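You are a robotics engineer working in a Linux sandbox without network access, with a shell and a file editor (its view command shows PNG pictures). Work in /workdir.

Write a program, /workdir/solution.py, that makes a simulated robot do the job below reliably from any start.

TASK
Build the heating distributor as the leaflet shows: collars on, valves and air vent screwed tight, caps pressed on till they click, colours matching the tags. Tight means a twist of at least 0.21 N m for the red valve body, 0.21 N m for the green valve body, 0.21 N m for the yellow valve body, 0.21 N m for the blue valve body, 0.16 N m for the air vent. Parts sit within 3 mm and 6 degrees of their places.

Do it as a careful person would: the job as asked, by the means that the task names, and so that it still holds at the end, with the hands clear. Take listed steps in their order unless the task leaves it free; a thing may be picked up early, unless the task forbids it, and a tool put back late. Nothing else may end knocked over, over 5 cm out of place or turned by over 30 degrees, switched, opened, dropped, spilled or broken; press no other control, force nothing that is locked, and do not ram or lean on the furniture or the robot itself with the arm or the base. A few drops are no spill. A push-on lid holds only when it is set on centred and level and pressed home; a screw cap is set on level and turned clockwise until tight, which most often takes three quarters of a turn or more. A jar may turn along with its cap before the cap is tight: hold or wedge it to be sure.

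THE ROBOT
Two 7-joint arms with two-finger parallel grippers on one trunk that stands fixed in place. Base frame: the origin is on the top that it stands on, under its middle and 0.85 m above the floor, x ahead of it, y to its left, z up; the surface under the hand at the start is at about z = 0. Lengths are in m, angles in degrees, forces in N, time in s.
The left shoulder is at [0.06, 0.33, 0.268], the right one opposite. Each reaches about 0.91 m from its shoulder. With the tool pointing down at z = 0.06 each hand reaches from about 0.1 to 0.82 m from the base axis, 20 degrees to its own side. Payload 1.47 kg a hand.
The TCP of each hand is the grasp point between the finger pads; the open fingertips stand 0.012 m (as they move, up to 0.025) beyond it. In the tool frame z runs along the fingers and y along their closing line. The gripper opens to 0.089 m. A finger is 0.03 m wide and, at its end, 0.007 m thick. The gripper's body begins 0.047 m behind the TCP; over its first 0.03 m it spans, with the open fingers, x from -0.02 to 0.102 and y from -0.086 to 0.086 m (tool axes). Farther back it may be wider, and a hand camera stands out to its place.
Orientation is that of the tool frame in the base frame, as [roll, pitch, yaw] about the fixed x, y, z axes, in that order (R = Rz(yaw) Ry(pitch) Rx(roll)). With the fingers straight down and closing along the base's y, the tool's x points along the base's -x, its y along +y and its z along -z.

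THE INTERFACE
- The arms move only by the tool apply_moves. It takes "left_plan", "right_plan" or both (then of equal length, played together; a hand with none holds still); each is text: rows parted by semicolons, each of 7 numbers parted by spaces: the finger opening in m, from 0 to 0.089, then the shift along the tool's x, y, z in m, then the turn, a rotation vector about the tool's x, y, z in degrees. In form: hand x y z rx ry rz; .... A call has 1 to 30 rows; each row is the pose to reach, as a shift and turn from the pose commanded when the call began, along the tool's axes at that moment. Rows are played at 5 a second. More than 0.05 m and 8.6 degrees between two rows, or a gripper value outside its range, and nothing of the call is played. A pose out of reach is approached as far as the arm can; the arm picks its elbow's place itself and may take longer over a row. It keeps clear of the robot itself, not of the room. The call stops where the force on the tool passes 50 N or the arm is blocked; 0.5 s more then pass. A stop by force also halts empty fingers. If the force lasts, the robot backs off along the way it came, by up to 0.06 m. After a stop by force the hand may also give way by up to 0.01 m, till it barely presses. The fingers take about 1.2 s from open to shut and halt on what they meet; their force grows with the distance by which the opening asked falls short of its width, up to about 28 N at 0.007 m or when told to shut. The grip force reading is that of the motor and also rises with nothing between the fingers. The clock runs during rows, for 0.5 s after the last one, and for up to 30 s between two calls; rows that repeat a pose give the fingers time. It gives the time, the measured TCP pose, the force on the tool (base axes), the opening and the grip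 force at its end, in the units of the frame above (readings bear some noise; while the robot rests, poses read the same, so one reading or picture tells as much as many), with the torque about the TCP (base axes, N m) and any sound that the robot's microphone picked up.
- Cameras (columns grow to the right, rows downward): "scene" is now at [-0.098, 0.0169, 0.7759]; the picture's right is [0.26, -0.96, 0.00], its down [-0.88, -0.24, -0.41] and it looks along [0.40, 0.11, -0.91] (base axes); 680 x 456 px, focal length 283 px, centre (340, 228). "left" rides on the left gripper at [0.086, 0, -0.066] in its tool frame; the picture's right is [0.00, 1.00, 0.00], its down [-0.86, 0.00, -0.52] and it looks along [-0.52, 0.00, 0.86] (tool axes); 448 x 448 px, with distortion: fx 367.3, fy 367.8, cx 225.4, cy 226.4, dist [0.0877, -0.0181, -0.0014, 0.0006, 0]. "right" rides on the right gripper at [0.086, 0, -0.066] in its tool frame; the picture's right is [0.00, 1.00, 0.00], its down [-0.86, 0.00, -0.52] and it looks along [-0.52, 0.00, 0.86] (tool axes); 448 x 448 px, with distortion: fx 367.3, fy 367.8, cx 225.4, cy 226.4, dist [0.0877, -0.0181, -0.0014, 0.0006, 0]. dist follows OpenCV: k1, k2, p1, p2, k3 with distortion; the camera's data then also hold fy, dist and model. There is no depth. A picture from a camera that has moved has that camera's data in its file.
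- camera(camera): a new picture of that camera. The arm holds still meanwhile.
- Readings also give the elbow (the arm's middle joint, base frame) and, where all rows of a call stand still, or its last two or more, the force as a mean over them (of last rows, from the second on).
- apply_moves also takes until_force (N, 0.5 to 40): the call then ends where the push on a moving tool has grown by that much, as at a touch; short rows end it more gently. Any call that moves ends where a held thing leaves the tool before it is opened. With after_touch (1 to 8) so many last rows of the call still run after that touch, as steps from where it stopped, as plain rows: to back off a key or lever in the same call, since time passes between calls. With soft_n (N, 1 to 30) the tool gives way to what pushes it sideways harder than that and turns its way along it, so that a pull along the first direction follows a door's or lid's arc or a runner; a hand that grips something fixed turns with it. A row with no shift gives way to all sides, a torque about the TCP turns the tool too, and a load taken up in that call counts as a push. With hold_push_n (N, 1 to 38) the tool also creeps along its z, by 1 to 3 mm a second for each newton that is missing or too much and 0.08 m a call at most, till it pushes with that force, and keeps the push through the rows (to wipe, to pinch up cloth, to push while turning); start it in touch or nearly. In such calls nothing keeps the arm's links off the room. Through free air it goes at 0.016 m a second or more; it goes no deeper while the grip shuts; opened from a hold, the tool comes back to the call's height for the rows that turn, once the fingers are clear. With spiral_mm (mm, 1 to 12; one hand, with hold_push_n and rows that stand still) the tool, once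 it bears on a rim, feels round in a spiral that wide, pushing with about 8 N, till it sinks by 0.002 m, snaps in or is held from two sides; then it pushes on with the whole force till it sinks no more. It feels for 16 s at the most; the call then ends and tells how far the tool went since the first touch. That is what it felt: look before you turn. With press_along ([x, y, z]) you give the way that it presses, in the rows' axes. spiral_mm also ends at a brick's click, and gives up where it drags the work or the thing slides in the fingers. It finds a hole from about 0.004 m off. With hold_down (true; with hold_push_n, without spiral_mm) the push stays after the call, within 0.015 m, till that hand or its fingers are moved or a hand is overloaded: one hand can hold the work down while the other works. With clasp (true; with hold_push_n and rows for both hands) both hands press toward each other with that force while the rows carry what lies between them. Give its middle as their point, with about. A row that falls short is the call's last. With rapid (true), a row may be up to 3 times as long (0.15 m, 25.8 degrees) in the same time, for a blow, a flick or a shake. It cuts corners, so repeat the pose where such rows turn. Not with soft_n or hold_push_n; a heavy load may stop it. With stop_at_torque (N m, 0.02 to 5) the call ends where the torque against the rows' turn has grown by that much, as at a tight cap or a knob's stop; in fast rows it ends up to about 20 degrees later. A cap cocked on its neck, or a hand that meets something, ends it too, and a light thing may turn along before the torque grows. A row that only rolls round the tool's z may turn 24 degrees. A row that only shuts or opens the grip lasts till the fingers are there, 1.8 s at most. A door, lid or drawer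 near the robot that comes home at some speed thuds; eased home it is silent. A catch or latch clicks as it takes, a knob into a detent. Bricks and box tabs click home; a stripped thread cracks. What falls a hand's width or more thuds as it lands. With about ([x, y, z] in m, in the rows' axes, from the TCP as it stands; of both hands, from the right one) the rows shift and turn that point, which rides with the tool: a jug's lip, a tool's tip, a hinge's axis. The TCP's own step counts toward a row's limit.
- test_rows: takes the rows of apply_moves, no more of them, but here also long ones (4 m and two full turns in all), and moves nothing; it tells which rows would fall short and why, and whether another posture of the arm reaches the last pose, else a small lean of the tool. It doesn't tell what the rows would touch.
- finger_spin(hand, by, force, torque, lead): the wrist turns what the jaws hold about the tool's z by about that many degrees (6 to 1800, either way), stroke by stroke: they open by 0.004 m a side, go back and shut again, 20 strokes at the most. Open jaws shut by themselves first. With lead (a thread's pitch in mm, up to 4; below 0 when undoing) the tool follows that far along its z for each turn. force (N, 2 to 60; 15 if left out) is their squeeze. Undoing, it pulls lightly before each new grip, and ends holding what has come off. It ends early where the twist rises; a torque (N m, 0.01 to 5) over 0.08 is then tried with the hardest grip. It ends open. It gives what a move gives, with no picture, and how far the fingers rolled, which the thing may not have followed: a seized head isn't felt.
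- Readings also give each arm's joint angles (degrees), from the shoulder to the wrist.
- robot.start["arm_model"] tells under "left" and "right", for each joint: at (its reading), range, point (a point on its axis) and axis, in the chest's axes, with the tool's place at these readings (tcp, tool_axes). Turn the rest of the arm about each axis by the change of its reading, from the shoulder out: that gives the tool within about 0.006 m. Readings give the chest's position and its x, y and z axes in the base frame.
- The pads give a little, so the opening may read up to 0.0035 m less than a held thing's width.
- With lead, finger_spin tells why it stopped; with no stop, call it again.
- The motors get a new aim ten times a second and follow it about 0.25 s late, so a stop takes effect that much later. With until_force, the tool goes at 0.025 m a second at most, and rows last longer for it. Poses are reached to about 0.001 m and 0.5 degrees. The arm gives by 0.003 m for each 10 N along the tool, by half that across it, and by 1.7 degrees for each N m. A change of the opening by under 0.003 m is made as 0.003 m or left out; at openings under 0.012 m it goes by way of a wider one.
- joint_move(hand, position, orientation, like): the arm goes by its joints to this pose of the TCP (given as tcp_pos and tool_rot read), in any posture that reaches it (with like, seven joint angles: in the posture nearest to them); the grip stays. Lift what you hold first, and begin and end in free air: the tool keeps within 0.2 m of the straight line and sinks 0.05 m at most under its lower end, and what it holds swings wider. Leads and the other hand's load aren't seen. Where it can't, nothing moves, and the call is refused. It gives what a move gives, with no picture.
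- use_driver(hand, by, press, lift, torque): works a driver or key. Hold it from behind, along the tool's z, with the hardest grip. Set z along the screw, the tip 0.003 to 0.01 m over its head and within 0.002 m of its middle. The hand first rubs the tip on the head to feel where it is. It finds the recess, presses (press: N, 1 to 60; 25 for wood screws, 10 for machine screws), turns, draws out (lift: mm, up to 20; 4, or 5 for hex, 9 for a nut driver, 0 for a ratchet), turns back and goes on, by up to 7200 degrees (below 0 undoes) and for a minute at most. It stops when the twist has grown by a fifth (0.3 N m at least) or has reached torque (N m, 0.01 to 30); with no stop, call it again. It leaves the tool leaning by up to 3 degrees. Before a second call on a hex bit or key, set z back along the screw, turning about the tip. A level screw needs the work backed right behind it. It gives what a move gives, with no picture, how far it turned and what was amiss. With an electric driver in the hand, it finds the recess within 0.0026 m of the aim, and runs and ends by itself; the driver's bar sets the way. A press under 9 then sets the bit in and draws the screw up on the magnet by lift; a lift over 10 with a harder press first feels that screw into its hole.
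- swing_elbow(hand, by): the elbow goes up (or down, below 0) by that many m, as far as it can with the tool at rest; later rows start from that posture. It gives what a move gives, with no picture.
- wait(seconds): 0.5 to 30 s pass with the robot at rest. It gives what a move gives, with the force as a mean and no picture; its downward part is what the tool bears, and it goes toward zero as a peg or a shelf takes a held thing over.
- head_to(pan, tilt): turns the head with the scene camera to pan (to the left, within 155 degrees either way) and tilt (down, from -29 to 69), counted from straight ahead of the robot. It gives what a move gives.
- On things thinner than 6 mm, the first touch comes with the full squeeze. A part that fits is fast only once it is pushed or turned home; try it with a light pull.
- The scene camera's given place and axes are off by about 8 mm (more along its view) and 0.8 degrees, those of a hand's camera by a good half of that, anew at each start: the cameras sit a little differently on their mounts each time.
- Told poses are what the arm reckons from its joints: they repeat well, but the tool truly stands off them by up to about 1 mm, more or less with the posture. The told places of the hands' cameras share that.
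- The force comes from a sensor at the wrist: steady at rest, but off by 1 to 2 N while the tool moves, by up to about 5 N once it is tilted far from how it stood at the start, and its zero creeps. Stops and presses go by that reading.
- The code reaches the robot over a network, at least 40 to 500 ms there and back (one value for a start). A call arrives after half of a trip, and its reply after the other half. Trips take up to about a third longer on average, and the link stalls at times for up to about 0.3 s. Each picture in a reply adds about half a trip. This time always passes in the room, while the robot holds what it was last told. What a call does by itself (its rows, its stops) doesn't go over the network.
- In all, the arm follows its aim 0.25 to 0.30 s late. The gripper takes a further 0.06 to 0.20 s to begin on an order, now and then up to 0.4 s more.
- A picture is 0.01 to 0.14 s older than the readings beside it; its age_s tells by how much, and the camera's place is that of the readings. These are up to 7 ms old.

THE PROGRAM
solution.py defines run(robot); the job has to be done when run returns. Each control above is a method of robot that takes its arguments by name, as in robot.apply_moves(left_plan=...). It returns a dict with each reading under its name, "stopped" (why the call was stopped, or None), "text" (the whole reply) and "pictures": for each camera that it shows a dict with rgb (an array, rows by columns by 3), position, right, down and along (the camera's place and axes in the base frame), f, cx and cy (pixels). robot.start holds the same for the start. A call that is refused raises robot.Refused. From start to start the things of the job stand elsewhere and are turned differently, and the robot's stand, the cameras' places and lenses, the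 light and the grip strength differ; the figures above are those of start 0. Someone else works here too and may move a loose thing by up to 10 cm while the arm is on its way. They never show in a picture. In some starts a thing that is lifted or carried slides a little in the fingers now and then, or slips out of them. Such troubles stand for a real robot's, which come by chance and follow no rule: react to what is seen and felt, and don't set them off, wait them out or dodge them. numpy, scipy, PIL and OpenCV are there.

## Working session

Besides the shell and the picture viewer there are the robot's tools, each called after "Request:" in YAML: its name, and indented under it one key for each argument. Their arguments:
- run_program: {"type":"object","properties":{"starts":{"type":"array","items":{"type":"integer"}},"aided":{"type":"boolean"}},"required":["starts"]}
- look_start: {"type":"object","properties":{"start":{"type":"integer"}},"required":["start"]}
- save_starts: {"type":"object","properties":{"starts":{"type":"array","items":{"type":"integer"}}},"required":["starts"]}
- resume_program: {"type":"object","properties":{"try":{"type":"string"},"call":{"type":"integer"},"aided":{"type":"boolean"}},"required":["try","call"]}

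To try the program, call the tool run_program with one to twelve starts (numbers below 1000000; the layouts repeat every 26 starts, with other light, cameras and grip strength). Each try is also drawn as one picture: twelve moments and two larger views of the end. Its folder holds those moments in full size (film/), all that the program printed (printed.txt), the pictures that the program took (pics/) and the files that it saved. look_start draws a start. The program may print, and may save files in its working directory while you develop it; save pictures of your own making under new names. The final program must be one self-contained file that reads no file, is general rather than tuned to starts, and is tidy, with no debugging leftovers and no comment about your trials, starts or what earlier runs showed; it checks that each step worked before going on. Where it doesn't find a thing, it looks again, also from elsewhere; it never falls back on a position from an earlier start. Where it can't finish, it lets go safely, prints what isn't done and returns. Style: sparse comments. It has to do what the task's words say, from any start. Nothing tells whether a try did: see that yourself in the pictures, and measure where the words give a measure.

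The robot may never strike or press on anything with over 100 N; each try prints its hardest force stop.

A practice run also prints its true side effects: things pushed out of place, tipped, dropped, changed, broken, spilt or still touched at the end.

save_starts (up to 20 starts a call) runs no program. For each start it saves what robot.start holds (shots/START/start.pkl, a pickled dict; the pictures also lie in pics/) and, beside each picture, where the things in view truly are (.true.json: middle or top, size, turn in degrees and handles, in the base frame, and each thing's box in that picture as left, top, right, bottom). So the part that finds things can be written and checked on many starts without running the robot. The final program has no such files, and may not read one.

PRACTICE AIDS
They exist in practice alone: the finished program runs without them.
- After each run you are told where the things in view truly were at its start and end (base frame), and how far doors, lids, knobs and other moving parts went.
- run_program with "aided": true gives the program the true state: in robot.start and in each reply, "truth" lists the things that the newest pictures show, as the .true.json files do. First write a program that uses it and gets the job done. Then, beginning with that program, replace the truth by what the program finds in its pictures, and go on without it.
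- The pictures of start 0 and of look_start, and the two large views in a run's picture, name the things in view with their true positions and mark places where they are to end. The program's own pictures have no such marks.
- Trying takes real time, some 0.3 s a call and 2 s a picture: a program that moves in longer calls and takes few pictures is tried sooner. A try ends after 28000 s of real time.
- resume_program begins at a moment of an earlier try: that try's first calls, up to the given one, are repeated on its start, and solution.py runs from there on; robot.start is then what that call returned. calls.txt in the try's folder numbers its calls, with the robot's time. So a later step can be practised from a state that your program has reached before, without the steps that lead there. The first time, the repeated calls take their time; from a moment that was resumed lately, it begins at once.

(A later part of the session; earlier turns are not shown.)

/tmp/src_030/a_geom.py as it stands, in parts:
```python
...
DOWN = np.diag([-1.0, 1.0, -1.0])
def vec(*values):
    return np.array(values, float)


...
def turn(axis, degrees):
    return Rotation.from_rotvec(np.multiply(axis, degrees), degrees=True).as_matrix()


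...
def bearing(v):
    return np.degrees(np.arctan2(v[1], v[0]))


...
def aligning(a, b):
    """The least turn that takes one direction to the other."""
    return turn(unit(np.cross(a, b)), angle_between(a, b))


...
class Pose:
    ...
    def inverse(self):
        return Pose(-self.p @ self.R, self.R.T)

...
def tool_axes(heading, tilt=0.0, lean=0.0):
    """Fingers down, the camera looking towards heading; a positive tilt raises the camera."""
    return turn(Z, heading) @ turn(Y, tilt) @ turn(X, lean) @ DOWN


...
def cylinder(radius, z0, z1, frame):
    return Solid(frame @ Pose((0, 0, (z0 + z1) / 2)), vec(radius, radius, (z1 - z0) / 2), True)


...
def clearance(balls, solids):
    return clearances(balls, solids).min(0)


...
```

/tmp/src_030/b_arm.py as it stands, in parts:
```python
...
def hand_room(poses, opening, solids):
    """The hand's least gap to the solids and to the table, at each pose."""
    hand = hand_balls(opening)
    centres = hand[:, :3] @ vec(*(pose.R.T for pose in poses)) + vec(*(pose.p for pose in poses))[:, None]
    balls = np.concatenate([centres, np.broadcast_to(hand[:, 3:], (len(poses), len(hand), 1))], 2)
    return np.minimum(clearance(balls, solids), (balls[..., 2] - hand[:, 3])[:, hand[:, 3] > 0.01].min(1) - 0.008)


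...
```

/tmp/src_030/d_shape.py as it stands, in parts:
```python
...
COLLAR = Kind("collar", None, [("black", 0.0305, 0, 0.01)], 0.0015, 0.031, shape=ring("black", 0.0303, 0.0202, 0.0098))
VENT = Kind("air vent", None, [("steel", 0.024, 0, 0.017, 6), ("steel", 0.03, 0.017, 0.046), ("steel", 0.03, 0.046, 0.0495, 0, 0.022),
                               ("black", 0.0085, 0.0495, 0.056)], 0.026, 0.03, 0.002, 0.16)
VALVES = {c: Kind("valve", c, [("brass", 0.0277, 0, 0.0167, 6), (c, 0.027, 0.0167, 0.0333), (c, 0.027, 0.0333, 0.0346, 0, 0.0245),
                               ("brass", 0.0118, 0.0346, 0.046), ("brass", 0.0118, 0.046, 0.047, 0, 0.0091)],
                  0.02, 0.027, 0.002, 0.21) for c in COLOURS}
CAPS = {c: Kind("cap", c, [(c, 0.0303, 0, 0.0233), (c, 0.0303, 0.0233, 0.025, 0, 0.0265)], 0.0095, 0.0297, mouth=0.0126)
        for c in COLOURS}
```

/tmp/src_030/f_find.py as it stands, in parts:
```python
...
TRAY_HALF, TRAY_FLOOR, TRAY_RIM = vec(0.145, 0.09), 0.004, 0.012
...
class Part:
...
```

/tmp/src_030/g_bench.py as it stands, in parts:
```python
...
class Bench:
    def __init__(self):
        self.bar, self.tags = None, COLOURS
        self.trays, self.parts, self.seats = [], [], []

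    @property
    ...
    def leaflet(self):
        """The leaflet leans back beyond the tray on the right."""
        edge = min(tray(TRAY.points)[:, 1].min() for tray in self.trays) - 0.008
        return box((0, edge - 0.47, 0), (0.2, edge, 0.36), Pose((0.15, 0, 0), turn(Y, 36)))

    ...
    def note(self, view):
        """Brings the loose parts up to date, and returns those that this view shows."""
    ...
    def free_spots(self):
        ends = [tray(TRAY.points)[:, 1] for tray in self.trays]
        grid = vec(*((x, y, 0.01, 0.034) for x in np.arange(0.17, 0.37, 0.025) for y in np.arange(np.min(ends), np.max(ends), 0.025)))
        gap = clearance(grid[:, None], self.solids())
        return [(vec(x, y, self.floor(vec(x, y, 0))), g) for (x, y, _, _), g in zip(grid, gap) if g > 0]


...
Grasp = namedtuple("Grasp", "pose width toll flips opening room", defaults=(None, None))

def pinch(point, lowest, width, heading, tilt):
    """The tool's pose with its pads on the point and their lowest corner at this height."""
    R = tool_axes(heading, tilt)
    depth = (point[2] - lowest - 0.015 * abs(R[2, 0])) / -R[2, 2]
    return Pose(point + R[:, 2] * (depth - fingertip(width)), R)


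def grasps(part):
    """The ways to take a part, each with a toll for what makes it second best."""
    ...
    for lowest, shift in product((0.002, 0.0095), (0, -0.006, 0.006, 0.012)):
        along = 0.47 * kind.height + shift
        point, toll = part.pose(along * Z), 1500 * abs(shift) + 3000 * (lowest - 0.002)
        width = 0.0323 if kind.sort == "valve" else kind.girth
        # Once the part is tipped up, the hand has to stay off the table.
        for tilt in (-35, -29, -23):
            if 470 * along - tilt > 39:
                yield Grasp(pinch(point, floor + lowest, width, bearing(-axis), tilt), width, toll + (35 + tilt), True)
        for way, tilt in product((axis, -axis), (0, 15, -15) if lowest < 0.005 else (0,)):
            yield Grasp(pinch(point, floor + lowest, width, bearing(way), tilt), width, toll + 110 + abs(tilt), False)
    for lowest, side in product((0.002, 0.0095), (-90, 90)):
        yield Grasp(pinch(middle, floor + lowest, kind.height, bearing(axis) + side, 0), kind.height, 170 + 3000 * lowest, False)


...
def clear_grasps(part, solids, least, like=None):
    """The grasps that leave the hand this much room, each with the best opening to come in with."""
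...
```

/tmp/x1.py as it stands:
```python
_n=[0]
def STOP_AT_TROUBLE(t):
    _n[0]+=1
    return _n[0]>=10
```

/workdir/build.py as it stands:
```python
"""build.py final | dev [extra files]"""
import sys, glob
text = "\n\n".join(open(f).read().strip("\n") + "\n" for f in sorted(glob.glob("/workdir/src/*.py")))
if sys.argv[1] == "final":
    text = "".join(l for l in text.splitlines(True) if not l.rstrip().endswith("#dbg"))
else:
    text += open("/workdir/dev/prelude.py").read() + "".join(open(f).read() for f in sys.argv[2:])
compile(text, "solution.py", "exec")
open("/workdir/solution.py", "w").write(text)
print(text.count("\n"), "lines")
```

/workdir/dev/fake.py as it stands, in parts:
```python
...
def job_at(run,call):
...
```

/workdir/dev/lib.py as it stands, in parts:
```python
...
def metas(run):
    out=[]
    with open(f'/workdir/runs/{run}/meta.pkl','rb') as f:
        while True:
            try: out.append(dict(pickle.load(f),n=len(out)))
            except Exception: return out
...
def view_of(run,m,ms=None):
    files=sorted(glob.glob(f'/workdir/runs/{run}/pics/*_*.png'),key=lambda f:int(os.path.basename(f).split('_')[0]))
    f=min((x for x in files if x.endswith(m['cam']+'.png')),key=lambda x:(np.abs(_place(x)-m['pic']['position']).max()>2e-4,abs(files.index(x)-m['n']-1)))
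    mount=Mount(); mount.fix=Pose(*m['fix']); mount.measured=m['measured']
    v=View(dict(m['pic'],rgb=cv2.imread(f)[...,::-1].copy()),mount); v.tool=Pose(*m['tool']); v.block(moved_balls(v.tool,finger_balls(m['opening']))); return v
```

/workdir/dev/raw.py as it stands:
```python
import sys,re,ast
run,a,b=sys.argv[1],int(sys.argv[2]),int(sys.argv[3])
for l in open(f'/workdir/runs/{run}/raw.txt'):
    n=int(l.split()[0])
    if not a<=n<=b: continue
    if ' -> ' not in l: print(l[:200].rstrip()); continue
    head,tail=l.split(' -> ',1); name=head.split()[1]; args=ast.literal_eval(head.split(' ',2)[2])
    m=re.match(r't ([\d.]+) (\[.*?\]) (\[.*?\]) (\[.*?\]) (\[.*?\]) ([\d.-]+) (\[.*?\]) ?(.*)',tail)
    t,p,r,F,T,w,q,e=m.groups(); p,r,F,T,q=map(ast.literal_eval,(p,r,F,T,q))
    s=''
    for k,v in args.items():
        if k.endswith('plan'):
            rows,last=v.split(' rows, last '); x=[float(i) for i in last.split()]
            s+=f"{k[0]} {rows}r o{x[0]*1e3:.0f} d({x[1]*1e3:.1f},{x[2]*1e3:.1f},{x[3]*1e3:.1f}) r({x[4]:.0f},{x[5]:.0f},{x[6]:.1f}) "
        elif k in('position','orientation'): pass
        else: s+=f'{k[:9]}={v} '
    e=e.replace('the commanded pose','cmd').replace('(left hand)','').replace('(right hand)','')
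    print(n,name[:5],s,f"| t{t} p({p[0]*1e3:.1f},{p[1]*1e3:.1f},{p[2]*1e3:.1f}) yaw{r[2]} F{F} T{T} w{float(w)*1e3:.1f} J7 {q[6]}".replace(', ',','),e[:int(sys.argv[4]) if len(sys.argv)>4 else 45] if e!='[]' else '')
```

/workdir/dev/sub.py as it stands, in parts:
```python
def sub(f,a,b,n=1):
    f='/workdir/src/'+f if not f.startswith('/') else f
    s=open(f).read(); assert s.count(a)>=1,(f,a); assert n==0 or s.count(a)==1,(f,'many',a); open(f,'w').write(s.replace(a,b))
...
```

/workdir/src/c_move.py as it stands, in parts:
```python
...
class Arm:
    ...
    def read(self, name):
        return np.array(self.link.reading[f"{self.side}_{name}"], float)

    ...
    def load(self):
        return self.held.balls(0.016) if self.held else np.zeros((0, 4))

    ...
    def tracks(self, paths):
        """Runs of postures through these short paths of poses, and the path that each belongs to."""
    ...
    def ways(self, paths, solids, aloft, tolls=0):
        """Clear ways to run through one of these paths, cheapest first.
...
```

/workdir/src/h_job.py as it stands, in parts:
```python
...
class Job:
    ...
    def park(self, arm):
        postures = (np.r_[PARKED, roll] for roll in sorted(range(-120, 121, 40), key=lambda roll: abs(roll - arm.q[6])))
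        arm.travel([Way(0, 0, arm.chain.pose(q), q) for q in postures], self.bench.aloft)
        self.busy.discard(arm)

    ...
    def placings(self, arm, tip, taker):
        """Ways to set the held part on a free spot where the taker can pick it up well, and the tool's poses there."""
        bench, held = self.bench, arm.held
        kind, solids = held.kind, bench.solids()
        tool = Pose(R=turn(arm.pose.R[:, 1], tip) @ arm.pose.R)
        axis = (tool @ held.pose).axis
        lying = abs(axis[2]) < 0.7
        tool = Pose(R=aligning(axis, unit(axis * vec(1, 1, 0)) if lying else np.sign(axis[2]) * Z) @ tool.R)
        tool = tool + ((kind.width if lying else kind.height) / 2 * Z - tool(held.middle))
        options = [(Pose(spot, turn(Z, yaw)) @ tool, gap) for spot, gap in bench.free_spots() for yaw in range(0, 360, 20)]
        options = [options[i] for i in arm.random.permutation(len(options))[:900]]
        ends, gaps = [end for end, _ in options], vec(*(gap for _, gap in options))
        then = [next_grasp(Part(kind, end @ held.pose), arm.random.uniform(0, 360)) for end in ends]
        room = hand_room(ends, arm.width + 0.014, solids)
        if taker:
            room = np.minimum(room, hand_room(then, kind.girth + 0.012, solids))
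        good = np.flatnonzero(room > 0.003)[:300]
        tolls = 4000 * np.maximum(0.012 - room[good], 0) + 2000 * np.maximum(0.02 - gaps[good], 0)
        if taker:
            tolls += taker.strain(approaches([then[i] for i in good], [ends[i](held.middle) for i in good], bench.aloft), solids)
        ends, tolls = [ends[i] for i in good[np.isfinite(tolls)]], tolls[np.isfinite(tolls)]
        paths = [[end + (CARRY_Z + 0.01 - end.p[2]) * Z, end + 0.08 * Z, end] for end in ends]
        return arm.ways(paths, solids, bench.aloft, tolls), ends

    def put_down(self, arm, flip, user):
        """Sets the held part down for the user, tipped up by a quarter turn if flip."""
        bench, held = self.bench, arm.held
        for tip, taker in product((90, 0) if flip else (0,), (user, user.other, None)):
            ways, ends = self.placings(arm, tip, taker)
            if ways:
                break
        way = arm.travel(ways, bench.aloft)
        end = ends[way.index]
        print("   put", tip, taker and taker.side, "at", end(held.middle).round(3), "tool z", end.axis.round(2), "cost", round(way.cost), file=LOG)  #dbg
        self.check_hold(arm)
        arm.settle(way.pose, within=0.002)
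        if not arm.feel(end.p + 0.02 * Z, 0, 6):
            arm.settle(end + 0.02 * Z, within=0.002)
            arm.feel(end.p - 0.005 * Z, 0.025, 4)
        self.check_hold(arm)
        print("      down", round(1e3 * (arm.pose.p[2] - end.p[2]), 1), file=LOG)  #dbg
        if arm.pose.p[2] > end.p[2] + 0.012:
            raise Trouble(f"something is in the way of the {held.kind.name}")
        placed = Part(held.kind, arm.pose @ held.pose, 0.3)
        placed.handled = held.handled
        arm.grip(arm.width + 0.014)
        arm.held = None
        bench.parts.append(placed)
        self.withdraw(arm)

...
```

```bash
cd /workdir && export OMP_NUM_THREADS=1 OPENBLAS_NUM_THREADS=1 && cat > /tmp/t21.py <<'EOF'
exec(open('/workdir/dev/fake.py').read())
job,r,m=job_at('032_start48',476); b=job.bench
b.note(view_of('032_start48',m)); part=[p for p in b.parts if p.kind is VENT][0]; arm=job.arms[1]
print(arm.chain.limits.T, b.leaflet.pose.p, b.leaflet.half)
solids=b.solids(part)
for heading in range(-180,180,20):
    out=[]
    for z in (0.175,0.12,0.07,0.03):
        pose=Pose((0.232,-0.37,z),tool_axes(heading))
        tr,idx=arm.tracks([[pose]]*20)
        out.append(f'{len(idx):4d} '+(f'q7 {tr[0][:,6].min():5.0f} {tr[0][:,6].max():5.0f}' if len(idx) else ' '*14))
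    path=[Pose((0.232,-0.37,z),tool_axes(heading)) for z in (0.175,0.175,0.03)]
    tr,idx=arm.tracks([path]*20)
    print(heading,*out,'|',len(idx),'room',hand_room(path[2:],0.044,[b.leaflet]).round(3))
pose=Pose((0.232,-0.37,0.175),tool_axes(-101)); tr,idx=arm.tracks([[pose]]*20); print(tr[0][:10].round())
pose=Pose((0.232,-0.37,0.03),tool_axes(-101)); tr,idx=arm.tracks([[pose]]*20); print(tr[0][:10].round())
EOF
python3 /tmp/t21.py; python3 - <<'EOF'
import glob,json
for s in range(26):
    T={}
    for f in glob.glob(f'/workdir/shots/{s}/pics/*.true.json'):
        d=json.load(open(f)); d=d if isinstance(d,list) else d.get('things',d)
        for t in d: T[t['name']]=t
    print(s,[(n,T[n].get('centre'),T[n].get('size'),T[n].get('yaw')) for n in ('leaflet','air vent','small blue tray') if n in T])
EOF
```

```text
[[-175. -116. -175.   -3. -175.  -95. -175.]
 [ 175.  118.  175.  181.  175.  178.  175.]] [ 0.33670304 -0.67953973  0.08684453] [0.1   0.235 0.18 ]
-180  400 q7   -81    47  119 q7   -71    45    0                   0                | 0 room [-0.001]
-160  400 q7   -93    32  128 q7   -85    24    0                   0                | 0 room [0.003]
-140  400 q7  -121    15  122 q7  -111     5    0                   0                | 0 room [0.014]
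-120  400 q7  -135    -5  133 q7  -131   -15    0                   0                | 0 room [0.015]
-100  400 q7  -161   -25  131 q7  -151   -36    0                   0                | 0 room [0.008]
-80  387 q7  -168   -45  143 q7  -171   -55    0                   0                | 0 room [0.009]
-60  374 q7  -170   171  111 q7  -171   171    0                   0                | 0 room [0.011]
-40  361 q7  -171   171  155 q7  -122   171    0                   0                | 0 room [0.018]
-20  327 q7  -171   171  151 q7  -142   155    0                   0                | 0 room [0.003]
0  324 q7  -171   171  152 q7  -162   135    0                   0                | 0 room [-0.001]
20  363 q7  -171   171  131 q7  -171   116    0                   0                | 0 room [0.003]
40  373 q7  -169   171  139 q7    69   171    0                   0                | 0 room [0.014]
60  395 q7    40   170  117 q7    49   165    0                   0                | 0 room [0.007]
80  400 q7    22   155  145 q7    29   145    0                   0                | 0 room [-0.017]
100  400 q7    -1   133  119 q7     9   125    0                   0                | 0 room [-0.036]
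120  400 q7   -13   112  126 q7   -11   105    0                   0                | 0 room [-0.031]
140  400 q7   -41    85  123 q7   -31    81    0                   0                | 0 room [-0.011]
160  400 q7   -57    73  111 q7   -51    65    0                   0                | 0 room [0.003]
[[ -17.  -67.    4.  171.    4.   76.  -96.]
 [ -16.  -67.    3.  171.    2.   76.  -94.]
 [  -9.  -68.   -4.  171.   -4.   76.  -88.]
 [ -36.  -71.   21.  171.   20.   80. -112.]
 [ -42.  -73.   25.  170.   24.   82. -116.]
 [   2.  -69.  -14.  171.  -13.   78.  -79.]
 [ -28.  -69.   14.  171.   13.   78. -105.]
 [  35.  -84.  -38.  168.  -37.   93.  -51.]
 [ -23.  -68.    9.  171.    8.   77. -100.]
 [ -93. -110.   45.  164.   50.  121. -158.]]
[]
0 [('air vent', [0.305, -0.175, 0.019], [0.03, 0.03, 0.056], 176.0)]
1 [('air vent', [0.231, -0.175, 0.019], [0.03, 0.03, 0.056], -4.0)]
2 [('air vent', [0.315, -0.5, 0.019], [0.03, 0.03, 0.056], 107.0)]
3 [('air vent', [0.294, -0.374, 0.019], [0.03, 0.03, 0.056], 119.0)]
4 [('air vent', [0.303, -0.328, 0.019], [0.03, 0.03, 0.056], 82.0)]
5 [('air vent', [0.359, -0.336, 0.019], [0.03, 0.03, 0.056], 124.0)]
6 [('air vent', [0.237, -0.248, 0.019], [0.03, 0.03, 0.056], -9.0)]
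7 [('air vent', [0.293, -0.341, 0.019], [0.03, 0.03, 0.056], 108.0)]
8 [('air vent', [0.319, -0.214, 0.019], [0.03, 0.03, 0.056], -154.0)]
9 [('air vent', [0.338, -0.376, 0.019], [0.03, 0.03, 0.056], -167.0)]
10 [('air vent', [0.276, -0.15, 0.019], [0.03, 0.03, 0.056], 0.0)]
11 [('air vent', [0.333, -0.321, 0.019], [0.03, 0.03, 0.056], -81.0)]
12 [('air vent', [0.213, -0.337, 0.019], [0.03, 0.03, 0.056], 123.0)]
13 [('air vent', [0.321, 0.102, 0.019], [0.03, 0.03, 0.056], -82.0)]
14 [('air vent', [0.296, -0.391, 0.019], [0.03, 0.03, 0.056], -92.0)]
15 [('air vent', [0.228, -0.285, 0.019], [0.03, 0.03, 0.056], 69.0)]
16 [('air vent', [0.251, -0.134, 0.019], [0.03, 0.03, 0.056], -88.0)]
17 [('air vent', [0.323, -0.277, 0.019], [0.03, 0.03, 0.056], 169.0)]
18 [('air vent', [0.215, -0.209, 0.019], [0.03, 0.03, 0.056], -48.0)]
19 [('air vent', [0.208, -0.171, 0.019], [0.03, 0.03, 0.056], -24.0)]
20 [('air vent', [0.34, -0.526, 0.019], [0.03, 0.03, 0.056], 170.0)]
21 [('air vent', [0.326, -0.45, 0.019], [0.03, 0.03, 0.056], 158.0)]
22 [('air vent', [0.226, -0.368, 0.019], [0.03, 0.03, 0.056], 16.0)]
23 [('air vent', [0.313, -0.41, 0.019], [0.03, 0.03, 0.056], -175.0)]
24 [('air vent', [0.239, -0.256, 0.019], [0.03, 0.03, 0.056], -43.0)]
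25 [('air vent', [0.296, -0.258, 0.019], [0.03, 0.03, 0.056], 170.0)]
```

```bash
cd /workdir && export OMP_NUM_THREADS=1 OPENBLAS_NUM_THREADS=1 && cp -r src /tmp/src_032 && grep -n "lean\|tool_axes(" src/*.py | cut -c1-190; nproc; sed -n 262,300p src/h_job.py
```

```text
src/a_geom.py:79:def tool_axes(heading, tilt=0.0, lean=0.0):
src/a_geom.py:81:    return turn(Z, heading) @ turn(Y, tilt) @ turn(X, lean) @ DOWN
src/b_arm.py:70:    R = tool_axes(heading, dip - CAMERA_DIP)
src/g_bench.py:61:        """The leaflet leans back beyond the tray on the right."""
src/g_bench.py:176:    R = tool_axes(heading, tilt)
src/g_bench.py:187:        leans = [(0, 0, 0), (12, 0, 30), (-12, 0, 30)] + [(0, shift, 2500 * abs(shift)) for shift in (-0.008, -0.004, 0.004, 0.008)]
src/g_bench.py:188:        leans += [] if kind is COLLAR else [(24, 0, 40), (-24, 0, 40)]
src/g_bench.py:189:        for heading, (tilt, shift, toll) in product(range(0, 360, 10), leans):
src/g_bench.py:196:            R = tool_axes(heading, 40)
src/g_bench.py:226:    above = [Pose((*middle[:2], HOVER_Z), tool_axes(heading_of(pose))) for pose, middle in zip(poses, middles)]
src/h_job.py:136:        paths = [[Pose(top + z * Z, tool_axes(heading)) for z in (CARRY_Z, 0.11)] for heading in range(0, 360, 30)]
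src/h_job.py:336:        return Pose(self.bench.bar((seat.x, 0, tips + fingertip(opening))), tool_axes(heading_of(arm.pose)))
src/h_job.py:435:        lows = [Pose(bench.bar((seat.x, 0, tips + fingertip(opening))), tool_axes(heading)) for heading in range(0, 360, 15)]
1
        arm.held = None
        bench.parts.append(placed)
        self.withdraw(arm)

    def check_hold(self, arm):
        if arm.lost_hold:
            raise Trouble(f"the {arm.held.kind.name} slipped out of the fingers")

    # ------------------------------------------------------------ mounting

    def mount(self, arm, seats):
        """Sets the held part on the first of the seats that it can be brought to."""
        bench, kind = self.bench, arm.held.kind
        seat = min(seats, key=lambda seat: (seat.misses, seat.x))
        for attempt in range(4):
            def over(yaw, z):
                return bench.bar @ Pose((seat.x, 0, z), turn(Z, yaw)) @ arm.held.pose.inverse

            solids, yaws = bench.solids(seat.x), np.arange(0, 360, 15)
            room = hand_room([over(yaw, seat.start) for yaw in yaws], kind.girth + 0.012, solids)
            yaws, room = yaws[room > 0.001], room[room > 0.001]
            tolls = 3000 * np.maximum(0.01 - room, 0) + 40 * attempt * arm.random.random(len(yaws))
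            arm.travel(arm.ways([[over(yaw, CLEAR_Z + 0.012), over(yaw, seat.start)] for yaw in yaws], solids, bench.aloft, tolls), bench.aloft)
            self.check_hold(arm)
            view = arm.look()
            if not measure_held(arm, view, 0.15 if attempt else 0.03):
                raise Trouble(f"the {kind.name} has shifted in the fingers")
            view.block(moved_balls(arm.pose, arm.load))
            if not bench.follow_bar(view):
                self.seek_bar(arm)
            elif self.set_on(arm, seat):
                return seat
            else:
                seat.misses += 1
                self.withdraw(arm)
        raise Trouble(f"the {kind.name} did not go onto its place")

    def set_on(self, arm, seat):
        """Lowers the held part onto the seat; tells whether it came to rest at the right height."""
```

```bash
cd /workdir && export OMP_NUM_THREADS=1 OPENBLAS_NUM_THREADS=1 && cat > dev/t_cover.py <<'EOF'
"""t_cover.py N seed: can the planner take a lone part lying anywhere in a tray?"""
exec(open('/workdir/dev/fake.py').read())
LOG=open('/dev/null','w')
runs={}
for d in sorted(glob.glob('/workdir/runs/0[23]*_start*/meta.pkl')):
    run=d.split('/')[-2]; ms=metas(run)
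    if ms and ms[-1]['trays'] and ms[-1]['seats'] and ms[0]['call']<10: runs[int(run.split('start')[1])%26]=run
rng=np.random.default_rng(int(sys.argv[2])); bad=0; n=0; leaned=0
for s,run in sorted(runs.items()):
    job,r,m=job_at(run,10**6); b=job.bench; job.busy=set(job.arms)
    for a in job.arms: job.park(a)
    trays=sorted(b.trays,key=lambda t:t.p[1])
    for i in range(int(sys.argv[1])):
        kind,lying,tray=[(VENT,True,0),(VALVES['red'],True,1),(CAPS['red'],False,0),(COLLAR,False,1),(VENT,True,0),(VALVES['red'],True,1)][i%6]
        while True:
            c=trays[tray](vec(*(rng.uniform(-1,1,2)*TRAY_HALF),0)); c[2]=TRAY_FLOOR+(kind.width if lying else kind.height)/2; yaw=rng.uniform(0,360)
            part=Part(kind,Pose(c,turn(Z,yaw)@turn(Y,90 if lying else 0))@Pose((0,0,-kind.height/2)),0.5)
            ends=trays[tray].inverse(part.pose(np.outer((0,kind.height),Z)))
            if (np.abs(ends[:,:2])<TRAY_HALF-(0.019 if not lying else 0.008)).all() and (np.abs(trays[tray].inverse(c)[:2])<TRAY_HALF-0.022).all(): break
        b.parts=[part]; fits={(a,x) for a in job.arms for x in b.seats}
        plan=job.plan([part],fits,0.0015) or job.plan([part],fits,-0.001); n+=1
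        if plan: leaned+=abs(plan.grasps[plan.ways[0].index].pose.R[2,1])>0.1
        if not plan:
            bad+=1; print(s,kind.name,c.round(3),'axis',round(yaw),'in tray',trays[tray].inverse(c)[:2].round(3),'clear',len(clear_grasps(part,b.solids(part,fringe=False),-0.001)),flush=True)
print(len(runs),'layouts',bad,'of',n,'leaned',leaned,TRAY_HALF)
EOF
time python3 dev/t_cover.py 24 0
```

```text
3 air vent [ 0.24  -0.415  0.019] axis 101 in tray [-0.108  0.041] clear 20
4 air vent [ 0.256 -0.381  0.019] axis 284 in tray [-0.088  0.025] clear 8
5 air vent [ 0.23  -0.382  0.019] axis 97 in tray [-0.068  0.065] clear 14
7 air vent [ 0.228 -0.358  0.019] axis 273 in tray [-0.073  0.049] clear 18
9 air vent [ 0.259 -0.473  0.019] axis 145 in tray [-0.109  0.033] clear 17
12 air vent [ 0.214 -0.399  0.019] axis 229 in tray [-0.097  0.054] clear 23
13 air vent [ 0.263 -0.098  0.019] axis 345 in tray [-0.098  0.003] clear 0
14 air vent [ 0.343 -0.527  0.019] axis 327 in tray [-0.111 -0.05 ] clear 0
14 air vent [ 0.295 -0.534  0.019] axis 342 in tray [-0.118 -0.002] clear 0
18 air vent [ 0.247 -0.427  0.019] axis 160 in tray [-0.119  0.041] clear 7
20 air vent [ 0.302 -0.607  0.019] axis 327 in tray [-0.119 -0.025] clear 0
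20 air vent [ 0.259 -0.589  0.019] axis 186 in tray [-0.103  0.019] clear 0
21 air vent [ 0.327 -0.506  0.019] axis 332 in tray [-0.103 -0.046] clear 0
21 air vent [ 0.288 -0.504  0.019] axis 168 in tray [-0.102 -0.007] clear 0
22 red valve [0.228 0.384 0.018] axis 127 in tray [-0.002  0.058] clear 31
22 air vent [ 0.205 -0.365  0.019] axis 89 in tray [-0.094  0.058] clear 37
25 red valve [0.216 0.37  0.018] axis 120 in tray [-0.095  0.063] clear 22
25 air vent [ 0.27  -0.365  0.019] axis 158 in tray [-0.115  0.02 ] clear 4
25 layouts 18 of 600 leaned 0 [0.145 0.09 ]
real	2m7.151s
user	2m1.646s
sys	0m5.191s
```

```bash
cd /workdir && export OMP_NUM_THREADS=1 OPENBLAS_NUM_THREADS=1 && python3 - <<'EOF'
exec(open('/workdir/dev/sub.py').read())
sub('a_geom.py','''    """Fingers down, the camera looking towards heading; a positive tilt raises the camera."""
    return turn(Z, heading) @ turn(Y, tilt) @ turn(X, lean) @ DOWN''','''    """Fingers down, the camera looking towards heading; a positive tilt raises the camera, a lean one finger."""
    return turn(Z, heading) @ turn(X, lean) @ turn(Y, tilt) @ DOWN''')
sub('g_bench.py','''def pinch(point, lowest, width, heading, tilt):
    """The tool's pose with its pads on the point and their lowest corner at this height."""
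    R = tool_axes(heading, tilt)
    depth = (point[2] - lowest - 0.015 * abs(R[2, 0])) / -R[2, 2]''','''def pinch(point, lowest, width, heading, tilt, lean=0):
    """The tool's pose with its pads on the point and their lowest corner at this height."""
    R = tool_axes(heading, tilt, lean)
    depth = (point[2] - lowest - 0.015 * abs(R[2, 0]) - (width / 2 + 0.012) * abs(R[2, 1])) / -R[2, 2]''')
sub('g_bench.py','''        leans = [(0, 0, 0), (12, 0, 30), (-12, 0, 30)] + [(0, shift, 2500 * abs(shift)) for shift in (-0.008, -0.004, 0.004, 0.008)]
        leans += [] if kind is COLLAR else [(24, 0, 40), (-24, 0, 40)]
        for heading, (tilt, shift, toll) in product(range(0, 360, 10), leans):''','''        styles = [(0, 0, 0), (12, 0, 30), (-12, 0, 30)] + [(0, shift, 2500 * abs(shift)) for shift in (-0.008, -0.004, 0.004, 0.008)]
        styles += [] if kind is COLLAR else [(24, 0, 40), (-24, 0, 40)]
        for heading, (tilt, shift, toll) in product(range(0, 360, 10), styles):''')
sub('g_bench.py','''        for way, tilt in product((axis, -axis), (0, 15, -15) if lowest < 0.005 else (0,)):
            yield Grasp(pinch(point, floor + lowest, width, bearing(way), tilt), width, toll + 110 + abs(tilt), False)''','''        slants = [(0, 0)] + [(15, 0), (-15, 0), (0, 14), (0, -14), (8, 12), (8, -12), (-8, 12), (-8, -12)] * (lowest < 0.005)
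        for way, (tilt, lean) in product((axis, -axis), slants):
            pose = pinch(point, floor + lowest, width, bearing(way), tilt, lean)
            yield Grasp(pose, width, toll + 110 + abs(tilt) + 3 * abs(lean), False)''')
sub('h_job.py','''        tool = Pose(R=turn(arm.pose.R[:, 1], tip) @ arm.pose.R)
''','''        closing = arm.pose.R[:, 1]
        tool = Pose(R=aligning(closing, closing * vec(1, 1, 0)) @ turn(closing, tip) @ arm.pose.R)
''')
EOF
time python3 dev/t_cover.py 24 0
```

```text
14 air vent [ 0.295 -0.534  0.019] axis 342 in tray [-0.118 -0.002] clear 0
18 air vent [ 0.247 -0.427  0.019] axis 160 in tray [-0.119  0.041] clear 7
25 layouts 2 of 600 leaned 54 [0.145 0.09 ]
real	2m19.280s
user	2m12.648s
sys	0m5.743s
```

```bash
cd /workdir && cat /tmp/xs.py; sed -n 440,447p runs/032_start48/calls.txt | cut -c1-150; printf '\nUNTIL=9\n' > /tmp/xu.py; python3 dev/mkresume.py 032_start48 443 /tmp/x1.py /tmp/xs.py /tmp/xu.py
```

```text
_fasten=Job.fasten
def _f2(self,arm,seat):
    _fasten(self,arm,seat)
    if sum(s.state==DONE for s in self.bench.seats)>=UNTIL: raise Impasse('test over')
Job.fasten=_f2
UNTIL=3
440 875.0 s apply_moves
441 876.4 s apply_moves
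442 878.1 s joint_move
443 879.6 s joint_move
444 881.0 s joint_move
445 884.5 s joint_move
446 884.6 s camera
447 889.0 s joint_move
2027 lines
```

Request:
resume_program:
  try: "032_start48"
  call: 441
  aided: true

```text
start 48: the program ran to its end; ended at 1155 s after 122 calls; force stops 0; side effects: none; picture: runs/033_start48/film.png
truly, at the start (base frame, m): distributor bar middle [0.251, 0.062, 0.044], turned -34.0 degrees; seal collar middle [0.214, 0.435, 0.009], turned -65.0 degrees; seal collar middle [0.28, 0.412, 0.009], turned -116.0 degrees; seal collar middle [0.218, 0.352, 0.009], turned 159.0 degrees; seal collar middle [0.285, 0.265, 0.009], turned -81.0 degrees; red valve body middle [0.329, 0.36, 0.028], turned -86.0 degrees; red valve cap middle [0.316, -0.263, 0.017], turned -115.0 degrees; green valve body middle [0.318, 0.476, 0.018], turned -21.0 degrees; green valve cap middle [0.314, -0.205, 0.017], turned 13.0 degrees; yellow valve body middle [0.334, 0.293, 0.028], turned -86.0 degrees; yellow valve cap middle [0.255, -0.313, 0.017], turned -180.0 degrees; blue valve body middle [0.355, 0.426, 0.018], turned 23.0 degrees; blue valve cap middle [0.308, -0.373, 0.017], turned -127.0 degrees; air vent middle [0.226, -0.369, 0.019], turned 16.0 degrees; canister lever middle [0.429, -0.063, 0.062], turned to 0.0 degrees (shut 0.0, open 45.0); camping stove knob middle [0.435, -0.12, 0.05], turned to 0.0 degrees (shut 0.0, open 150.0)
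truly, at the end (base frame, m): distributor bar middle [0.252, 0.062, 0.044], turned -35.0 degrees; seal collar middle [0.222, 0.083, 0.071], turned 65.0 degrees; seal collar middle [0.175, 0.116, 0.071], turned -75.0 degrees; seal collar middle [0.27, 0.049, 0.071], turned -177.0 degrees; seal collar middle [0.318, 0.016, 0.071], turned -24.0 degrees; red valve body middle [0.174, 0.116, 0.099], turned 155.0 degrees; red valve cap middle [0.316, -0.263, 0.017], turned -115.0 degrees; green valve body middle [0.222, 0.083, 0.099], turned 47.0 degrees; green valve cap middle [0.315, -0.205, 0.017], turned 13.0 degrees; yellow valve body middle [0.27, 0.05, 0.099], turned -114.0 degrees; yellow valve cap middle [0.212, -0.062, 0.013], turned 141.0 degrees; blue valve body middle [0.317, 0.017, 0.099], turned 40.0 degrees; blue valve cap middle [0.308, -0.373, 0.017], turned -127.0 degrees; air vent middle [0.36, -0.013, 0.094], turned 9.0 degrees; leaflet middle [0.264, -0.669, 0.133], turned -90.0 degrees; rice cooker cancel button middle [0.49, 0.451, 0.075], slid to -0.0 (shut 0.0, open 0.003)
truly, parts that move: canister lever turns from 0 (shut) to 45 (open) degrees: 0 at the start, 0 to 0 on the way, 0 at the end; camping stove knob turns from 0 (shut) to 150 (open) degrees: 0 at the start, 0 to 0 on the way, 0 at the end; lid lock handle turns from 0 (shut) to 90 (open) degrees: 0 at the start, 0 to 0 on the way, 0 at the end; rice cooker cancel button slides from 0 (shut) to 3 (open) mm: -0 at the start, -0 to -0 on the way, -0 at the end; rice cooker cook button slides from 0 (shut) to 3 (open) mm: -0 at the start, -0 to -0 on the way, -0 at the end; canister cover turns from 0 (shut) to 88 (open) degrees: -0 at the start, -0 to -0 on the way, -0 at the end
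something is in the way of the air vent; trying again
something is in the way of the air vent
something is in the way of the air vent
something is in the way of the air vent
test over
Not done: red cap, green cap, yellow cap, blue cap
```

```bash
cd /workdir; cut -c1-220 runs/033_start48/log.txt; python3 dev/raw.py 033_start48 0 32 | cut -c1-260
```

```text
t 885.4 call 0 [2, 2, 2, 2, 2, 2, 2, 2, 0, 0, 0, 0, 0]
   hover air vent [(0.43, [3.8, -1.7, 0.0])]
   grasp r r air vent [ 0.2322 -0.3696  0.019 ] [-0.18 -0.98  0.  ] toll 154 room 7.0 open 0.044 tilt 14 False
   lift 1.0
   put 0 right at [ 0.22  -0.062  0.015] tool z [ 0.13 -0.05 -0.99] cost 16
      down 24.9
TROUBLE something is in the way of the air vent call 11
   put 0 right at [ 0.22  -0.062  0.015] tool z [ 0.11 -0.09 -0.99] cost 2
      down 24.6
TROUBLE in recover something is in the way of the air vent call 15
   put 0 right at [ 0.245 -0.062  0.015] tool z [ 0.11 -0.09 -0.99] cost 3
      down 20.8
TROUBLE in recover something is in the way of the air vent call 20
   put 0 right at [ 0.245 -0.062  0.015] tool z [ 0.07 -0.12 -0.99] cost 5
      down 18.1
TROUBLE in recover something is in the way of the air vent call 25
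t 957.8 call 29 [2, 2, 2, 2, 2, 2, 2, 2, 0, 0, 0, 0, 0]
   bar [0.72 0.51 0.39] moved [-1.1 -0.3]
   search [ 0.24 -0.06  0.  ] [('air vent', [0.244, -0.055, 0.015], [0.5, -0.9, 0.0], 0.48)] call 31
t 960.3 call 31 [2, 2, 2, 2, 2, 2, 2, 2, 0, 0, 0, 0, 0]
   bar [0.79 0.56 0.49] moved [0.3 0.2]
   hover air vent [(0.42, [0.3, -0.7, 0.0])]
   grasp r r air vent [ 0.2447 -0.0556  0.015 ] [ 0.47 -0.88  0.  ] toll 176 room 7.0 open 0.07 tilt 0 False
   lift 1.0
   put 0 right at [0.32  0.163 0.015] tool z [-0.  0. -1.] cost 31
      down 0.0
t 1003.4 call 45 [2, 2, 2, 2, 2, 2, 2, 2, 0, 0, 0, 0, 0]
   hover air vent [(0.38, [3.3, -0.2, 0.0])]
   grasp l l air vent [0.3233 0.164  0.015 ] [-0.48  0.88  0.  ] toll 30 room 7.0 open 0.044 tilt 23 True
   lift 0.9
   put 90 left at [0.295 0.438 0.032] tool z [-0.18 -0.9  -0.4 ] cost 55
      down -0.3
t 1053.5 call 63 [2, 2, 2, 2, 2, 2, 2, 2, 0, 0, 0, 0, 0]
   hover air vent [(0.63, [0.7, -0.2, 0.3])]
   grasp l l air vent [0.2952 0.4384 0.032 ] [0. 0. 1.] toll 0 room 7.0 open 0.044 tilt 0 False
   lift 1.3
   held air vent [(0.51, [-0.4, -0.0, 0.0, -0.9, 4.2]), (0.55, [-0.2, -0.0, -0.7, -2.4, 4.3])] 
   bar [0.69 0.27 0.37] moved [0.8 0.2]
   set_on air vent x 0.131 aim [0. 0.] at [-0.6  0.3 71.7] touched True stud [ 0.3611 -0.013   0.    ]
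   stroke 40 of 40 stopped False T [0.24 0.04 0.03] F [-1.   2.5  3.2] z 0.122 total 40
   stroke 300 of 300 stopped False T [-0.09  0.05  0.02] F [-0.3  0.3 -0.2] z 0.1219 total 340
   stroke 310 of 310 stopped False T [-0.13  0.01  0.01] F [-1.1  1.2  0.1] z 0.1198 total 650
   stroke 310 of 310 stopped False T [-0.12  0.12 -0.03] F [-0.2  1.5  0. ] z 0.1185 total 961
   stroke 105 of 300 stopped True T [-0.05  0.09 -0.14] F [-0.6 -0.2  0. ] z 0.1182 total 1066
      twists [-0.15, 0.2, 0.21, 0.23, 0.24, 0.26] w 0.0296
   bar [0.66 0.32 0.27] moved [-0.2  0.3]
   inspect air vent edge 0.65 paint 0.0 dz 0.8
1 joint hand=right  | t889.2 p(228.4,-367.6,175.1) yaw78.1 F[0.4,-0.2,0.3] T[0.02,0.07,-0.01] w43.5 J7 -68.8 
2 camer camera=right  | t889.2 p(228.4,-367.6,175.1) yaw78.1 F[0.4,-0.2,0.3] T[0.02,0.07,-0.01] w43.5 J7 -68.8 
3 apply r 3r o44 d(22.4,34.5,10.2) r(12,-8,-2.5)  | t892.5 p(267.7,-352.9,165.3) yaw81.8 F[0.5,-0.1,0.5] T[0.0,0.05,-0.02] w43.5 J7 -65.5 
4 apply r 1r o44 d(0.0,-0.6,0.3) r(-0,0,0.3)  | t893.4 p(266.3,-352.6,165.3) yaw81.7 F[0.5,0.0,0.1] T[-0.01,0.08,-0.01] w43.5 J7 -65.2 
5 apply r 16r o44 d(0.2,0.5,131.5) r(0,0,0.0) until_for=5  | t900.7 p(236.6,-366.4,37.2) yaw81.7 F[0.8,-0.1,0.5] T[0.02,0.11,-0.02] w43.5 J7 -64.7 
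6 apply r 1r o0 d(0.0,0.0,0.0) r(0,0,0.0)  | t902.2 p(236.6,-366.3,37.2) yaw81.3 F[0.8,-0.1,0.7] T[0.07,0.11,-0.04] w29.6 J7 -64.5 
7 apply r 2r o0 d(0.0,0.0,-12.0) r(0,0,0.0)  | t903.2 p(239.2,-364.8,49.1) yaw81.3 F[0.6,-0.1,-0.9] T[0.02,0.08,-0.02] w29.6 J7 -64.6 
8 apply r 3r o0 d(-0.0,0.0,-42.2) r(0,0,0.0)  | t904.5 p(249.5,-360.4,90.2) yaw81.3 F[0.8,0.0,-1.0] T[0.01,0.1,-0.03] w29.6 J7 -65.1 
9 apply r 5r o0 d(-14.4,-21.8,-101.5) r(0,0,0.0)  | t906.1 p(248.8,-360.6,195.0) yaw81.3 F[0.5,-0.4,-0.9] T[0.05,0.06,-0.03] w29.6 J7 -66.7 
10 joint hand=right  | t908.7 p(215.8,-59.7,204.9) yaw159.9 F[0.6,-0.3,-0.7] T[0.04,0.11,0.0] w29.6 J7 -92.6 
11 apply r 7r o0 d(21.1,0.3,149.9) r(0,0,0.0) until_for=6  | t915.6 p(217.0,-58.7,58.5) yaw159.6 F[0.2,-0.3,0.8] T[-0.02,0.08,-0.01] w29.6 J7 -84.4 ["stopped in row 7 : the force on the tool ch
12 apply r 2r o0 d(0.0,-0.0,-31.8) r(0,0,0.0)  | t916.7 p(212.1,-57.5,89.7) yaw159.6 F[0.5,-0.1,-0.9] T[-0.01,0.08,-0.01] w29.6 J7 -86.9 
13 apply r 5r o0 d(-14.7,0.4,-104.3) r(0,0,0.0)  | t918.3 p(213.0,-58.1,195.5) yaw159.6 F[0.6,0.0,-0.9] T[-0.01,0.11,-0.01] w29.6 J7 -92.0 
14 joint hand=right  | t920.4 p(217.2,-59.4,204.9) yaw139.4 F[0.5,0.1,-0.6] T[-0.01,0.09,-0.02] w29.6 J7 -73.6 
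15 apply r 7r o0 d(22.4,0.5,149.7) r(0,0,0.0) until_for=6  | t927.3 p(216.4,-57.5,58.2) yaw139.6 F[0.3,-0.2,0.8] T[-0.02,0.12,0.0] w29.6 J7 -65.5 ["stopped in row 7 : the force on the tool ch
16 apply r 2r o0 d(0.0,0.0,-32.1) r(0,0,0.0)  | t928.4 p(212.5,-54.6,90.1) yaw139.5 F[0.4,0.1,-0.8] T[0.0,0.08,-0.01] w29.6 J7 -67.8 
17 apply r 5r o0 d(-15.0,0.0,-103.8) r(0,0,0.0)  | t930.0 p(212.5,-55.1,195.6) yaw139.5 F[0.4,0.2,-1.2] T[-0.02,0.08,0.0] w29.6 J7 -73.0 
18 joint hand=right  | t931.7 p(242.5,-59.0,204.8) yaw139.5 F[0.4,0.4,-0.8] T[-0.05,0.08,-0.01] w29.6 J7 -76.7 
19 apply r 7r o0 d(21.8,-0.0,149.6) r(0,0,0.0) until_for=6  | t938.6 p(241.9,-58.1,54.6) yaw139.5 F[0.3,-0.3,2.4] T[0.02,0.12,-0.01] w29.6 J7 -68.4 
20 apply r 14r o0 d(3.0,-0.5,25.9) r(0,0,0.0) until_for=4  | t939.9 p(241.6,-59.0,54.4) yaw139.5 F[1.1,-0.2,0.9] T[-0.01,0.11,-0.01] w29.6 J7 -68.3 ["stopped in row 3 : the force on the tool ch
21 apply r 2r o0 d(0.0,0.0,-36.0) r(0,0,0.0)  | t941.0 p(237.5,-55.6,90.6) yaw139.6 F[0.3,0.0,-1.0] T[0.0,0.05,-0.01] w29.6 J7 -71.1 
22 apply r 5r o0 d(-14.5,-0.2,-103.4) r(0,0,0.0)  | t942.8 p(237.5,-55.9,195.5) yaw139.5 F[0.6,0.1,-0.8] T[-0.01,0.11,-0.01] w29.6 J7 -76.1 
23 joint hand=right  | t944.8 p(243.0,-58.1,205.1) yaw119.4 F[0.3,0.1,-0.8] T[-0.01,0.06,-0.01] w29.6 J7 -59.1 
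24 apply r 7r o0 d(21.2,0.1,150.0) r(0,0,0.0) until_for=6  | t951.7 p(242.9,-58.5,53.3) yaw119.5 F[0.8,-0.1,0.5] T[0.04,0.09,-0.01] w29.6 J7 -51.2 
25 apply r 13r o0 d(3.8,0.3,24.4) r(0,0,0.0) until_for=4  | t953.1 p(243.8,-57.0,51.7) yaw119.5 F[0.3,-0.4,0.6] T[0.01,0.08,0.01] w29.6 J7 -51.0 ["stopped in row 4 : the force on the tool ch
26 apply r 21r o0 d(7.1,0.0,51.2) r(0,0,0.0) until_for=4  | t954.1 p(243.6,-57.0,51.7) yaw119.5 F[-0.1,-0.3,1.0] T[0.0,0.1,0.01] w29.6 J7 -51.0 ["stopped in row 1 : the force on the tool ch
27 apply r 1r o42 d(0.0,0.0,0.0) r(0,0,0.0)  | t955.3 p(243.6,-57.1,51.6) yaw119.5 F[0.4,0.0,0.3] T[0.0,0.06,0.0] w41.7 J7 -51.0 
28 apply r 2r o42 d(0.0,-0.0,-38.8) r(0,0,0.0)  | t956.4 p(240.5,-53.4,89.9) yaw119.6 F[0.5,-0.1,0.1] T[0.01,0.08,-0.01] w41.7 J7 -53.9 
29 apply r 4r o42 d(-11.7,-0.0,-84.3) r(0,0,0.0)  | t957.8 p(240.7,-52.6,175.5) yaw119.5 F[0.5,0.1,0.1] T[-0.02,0.08,-0.01] w41.7 J7 -58.2 
30 joint hand=right  | t960.3 p(272.7,-59.8,300.6) yaw175.1 F[0.6,-0.1,0.4] T[-0.01,0.06,-0.01] w41.7 J7 -139.7 
31 camer camera=right  | t960.3 p(272.7,-59.8,300.6) yaw175.1 F[0.6,-0.1,0.4] T[-0.01,0.06,-0.01] w41.7 J7 -139.7 
32 joint hand=right  | t965.3 p(244.3,-55.2,175.2) yaw-152.4 F[0.4,-0.1,0.3] T[0.01,0.07,0.01] w41.7 J7 -156.8 
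```

```bash
cd /workdir && python3 - <<'EOF'
exec(open('/workdir/dev/sub.py').read())
sub('g_bench.py','''        self.trays, self.parts, self.seats = [], [], []
''','''        self.trays, self.parts, self.seats, self.cluttered = [], [], [], []
''')
sub('g_bench.py','''        gap = clearance(grid[:, None], self.solids())
''','''        gap = clearance(grid[:, None], self.solids() + [cylinder(0.035, 0, 0.05, Pose(spot)) for spot in self.cluttered])
''')
sub('h_job.py','''        if arm.pose.p[2] > end.p[2] + 0.012:
''','''        if arm.pose.p[2] > end.p[2] + 0.012:
            bench.cluttered.append(end(held.middle) * vec(1, 1, 0))
''')
EOF
grep -n -B7 -A3 TROUBLE runs/032_start50/log.txt | grep -v stroke | cut -c1-200; echo ======; grep -n -B5 -A3 TROUBLE runs/032_start43/log.txt | cut -c1-200
```

```text
53-      twists [-0.03, 0.04, 0.32, 0.36] w 0.0281
54-   bar [0.72 0.41 0.36] moved [ 0.8 -0.8]
55-   inspect red valve edge 0.73 paint 0.01 dz -0.2
56-t 337.0 call 161 [2, 2, 2, 2, 2, 0, 0, 0, 0, 0, 0, 0, 0]
57-   hover yellow valve [(0.7, [0.9, -0.2, 0.0])]
58-   grasp l l yellow valve [0.3413 0.2737 0.0179] [ 0.13 -0.99  0.  ] toll 47 room 5.5 open 0.0463 tilt 35 True
59:TROUBLE the yellow valve was not gripped call 172
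60-t 368.2 call 175 [2, 2, 2, 2, 2, 0, 0, 0, 0, 0, 0, 0, 0]
61-   hover green valve [(0.53, [0.4, 0.2, 0.0])]
62-   grasp l l green valve [0.297  0.5166 0.0179] [-1.    0.09  0.  ] toll 48 room 2.6 open 0.0463 tilt 35 True
63-   lift 0.9
64-   put 90 left at [0.295 0.404 0.028] tool z [ 0.34 -0.74 -0.57] cost 50
65:TROUBLE the green valve slipped out of the fingers call 189
66-t 412.9 call 191 [2, 2, 2, 2, 2, 0, 0, 0, 0, 0, 0, 0, 0]
67-   search [0.28 0.43 0.  ] [('blue valve', [0.339, 0.476, 0.018], [1.0, -0.0, 0.0], 0.6), ('green valve', [0.312, 0.365, 0.018], [0.4, -0.9, 0.0], 0.5), ('yellow valve', [0.34, 0.279, 0.018], [0.1,
68-t 415.1 call 193 [2, 2, 2, 2, 2, 0, 0, 0, 0, 0, 0, 0, 0]
--
98-   lift 0.9
99-   put 90 left at [0.295 0.479 0.027] tool z [ 0.39 -0.72 -0.58] cost 32
100-      down 1.8
101-t 641.4 call 288 [2, 2, 2, 2, 2, 2, 0, 0, 0, 0, 0, 0, 0]
102-   hover blue valve [(0.72, [-0.9, 1.0, -1.8])]
103-   grasp l l blue valve [0.2943 0.4797 0.0275] [0. 0. 1.] toll 0 room 7.0 open 0.041 tilt 0 False
104-   lift -2.0
105:TROUBLE the blue valve slipped out of the fingers call 299
106-t 663.7 call 299 [2, 2, 2, 2, 2, 2, 0, 0, 0, 0, 0, 0, 0]
107-   bar [0.61 0.43 0.33] moved [0.1 0.8]
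108-   search [0.21 0.11 0.  ] [] call 301
--
115-   search [0.27 0.48 0.  ] [('yellow valve', [0.34, 0.279, 0.018], [0.1, -1.0, 0.0], 0.29), ('blue valve', [0.25, 0.504, 0.018], [0.4, 0.9, 0.0], -0.03)] call 315
116-   search [ 0.27 -0.42  0.  ] [] call 318
117-   search [0.27 0.66 0.  ] [] call 321
118-   search [0.27 0.84 0.  ] [] call 323
119-t 710.6 call 323 [2, 2, 2, 2, 2, 2, 0, 0, 0, 0, 0, 0, 0]
120-   hover yellow valve [(0.7, [-0.0, 5.0, 0.0])]
121-   grasp l l yellow valve [0.3413 0.2787 0.0179] [ 0.13 -0.99  0.  ] toll 101 room 3.0 open 0.0463 tilt 35 True
122:TROUBLE the yellow valve was not gripped call 328
123-t 735.9 call 331 [2, 2, 2, 2, 2, 2, 0, 0, 0, 0, 0, 0, 0]
124-   hover yellow valve [(0.69, [-1.6, 5.4, 0.0])]
125-   grasp l l yellow valve [0.3396 0.2841 0.0179] [ 0.16 -0.99  0.  ] toll 162 room 1.6 open 0.0463 tilt 35 True
--
132-   lift 1.1
133-   put 90 left at [0.295 0.404 0.028] tool z [-0.01  0.87 -0.49] cost 53
134-      down -0.6
135-t 824.5 call 362 [2, 2, 2, 2, 2, 2, 0, 0, 0, 0, 0, 0, 0]
136-   hover blue valve [(0.71, [-0.5, 1.2, 0.0])]
137-   grasp l l blue valve [0.2953 0.4046 0.027 ] [ 0. -0.  1.] toll 0 room 7.0 open 0.041 tilt 0 False
138-   lift 1.1
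139:TROUBLE the left hand was stopped as it rose call 371
140-t 845.5 call 373 [2, 2, 2, 2, 2, 2, 0, 0, 0, 0, 0, 0, 0]
141-   search [0.3 0.4 0. ] [('yellow valve', [0.27, 0.48, 0.028], [0.0, 0.0, 1.0], 0.66), ('blue valve', [0.334, 0.392, 0.018], [0.7, 0.7, 0.0], 0.58)] call 375
142-t 847.0 call 375 [2, 2, 2, 2, 2, 2, 0, 0, 0, 0, 0, 0, 0]
======
178-   inspect blue cap edge 0.74 paint 0.0 dz -0.1
179-t 1093.8 call 537 [2, 2, 2, 2, 2, 2, 2, 2, 2, 0, 0, 0, 2]
180-   hover red cap [(0.38, [0.9, -0.0, -0.0])]
181-   grasp r r red cap [ 0.3261 -0.2171  0.0165] [0. 0. 1.] toll 0 room 7.0 open 0.0437 tilt 0 False
182-   lift 0.5
183:TROUBLE no clear way for the right arm call 545
184-   put 0 right at [ 0.27  -0.049  0.012] tool z [ 0.  0. -1.] cost 8
185-      down -0.2
186-t 1130.8 call 551 [2, 2, 2, 2, 2, 2, 2, 2, 2, 0, 0, 0, 2]
```

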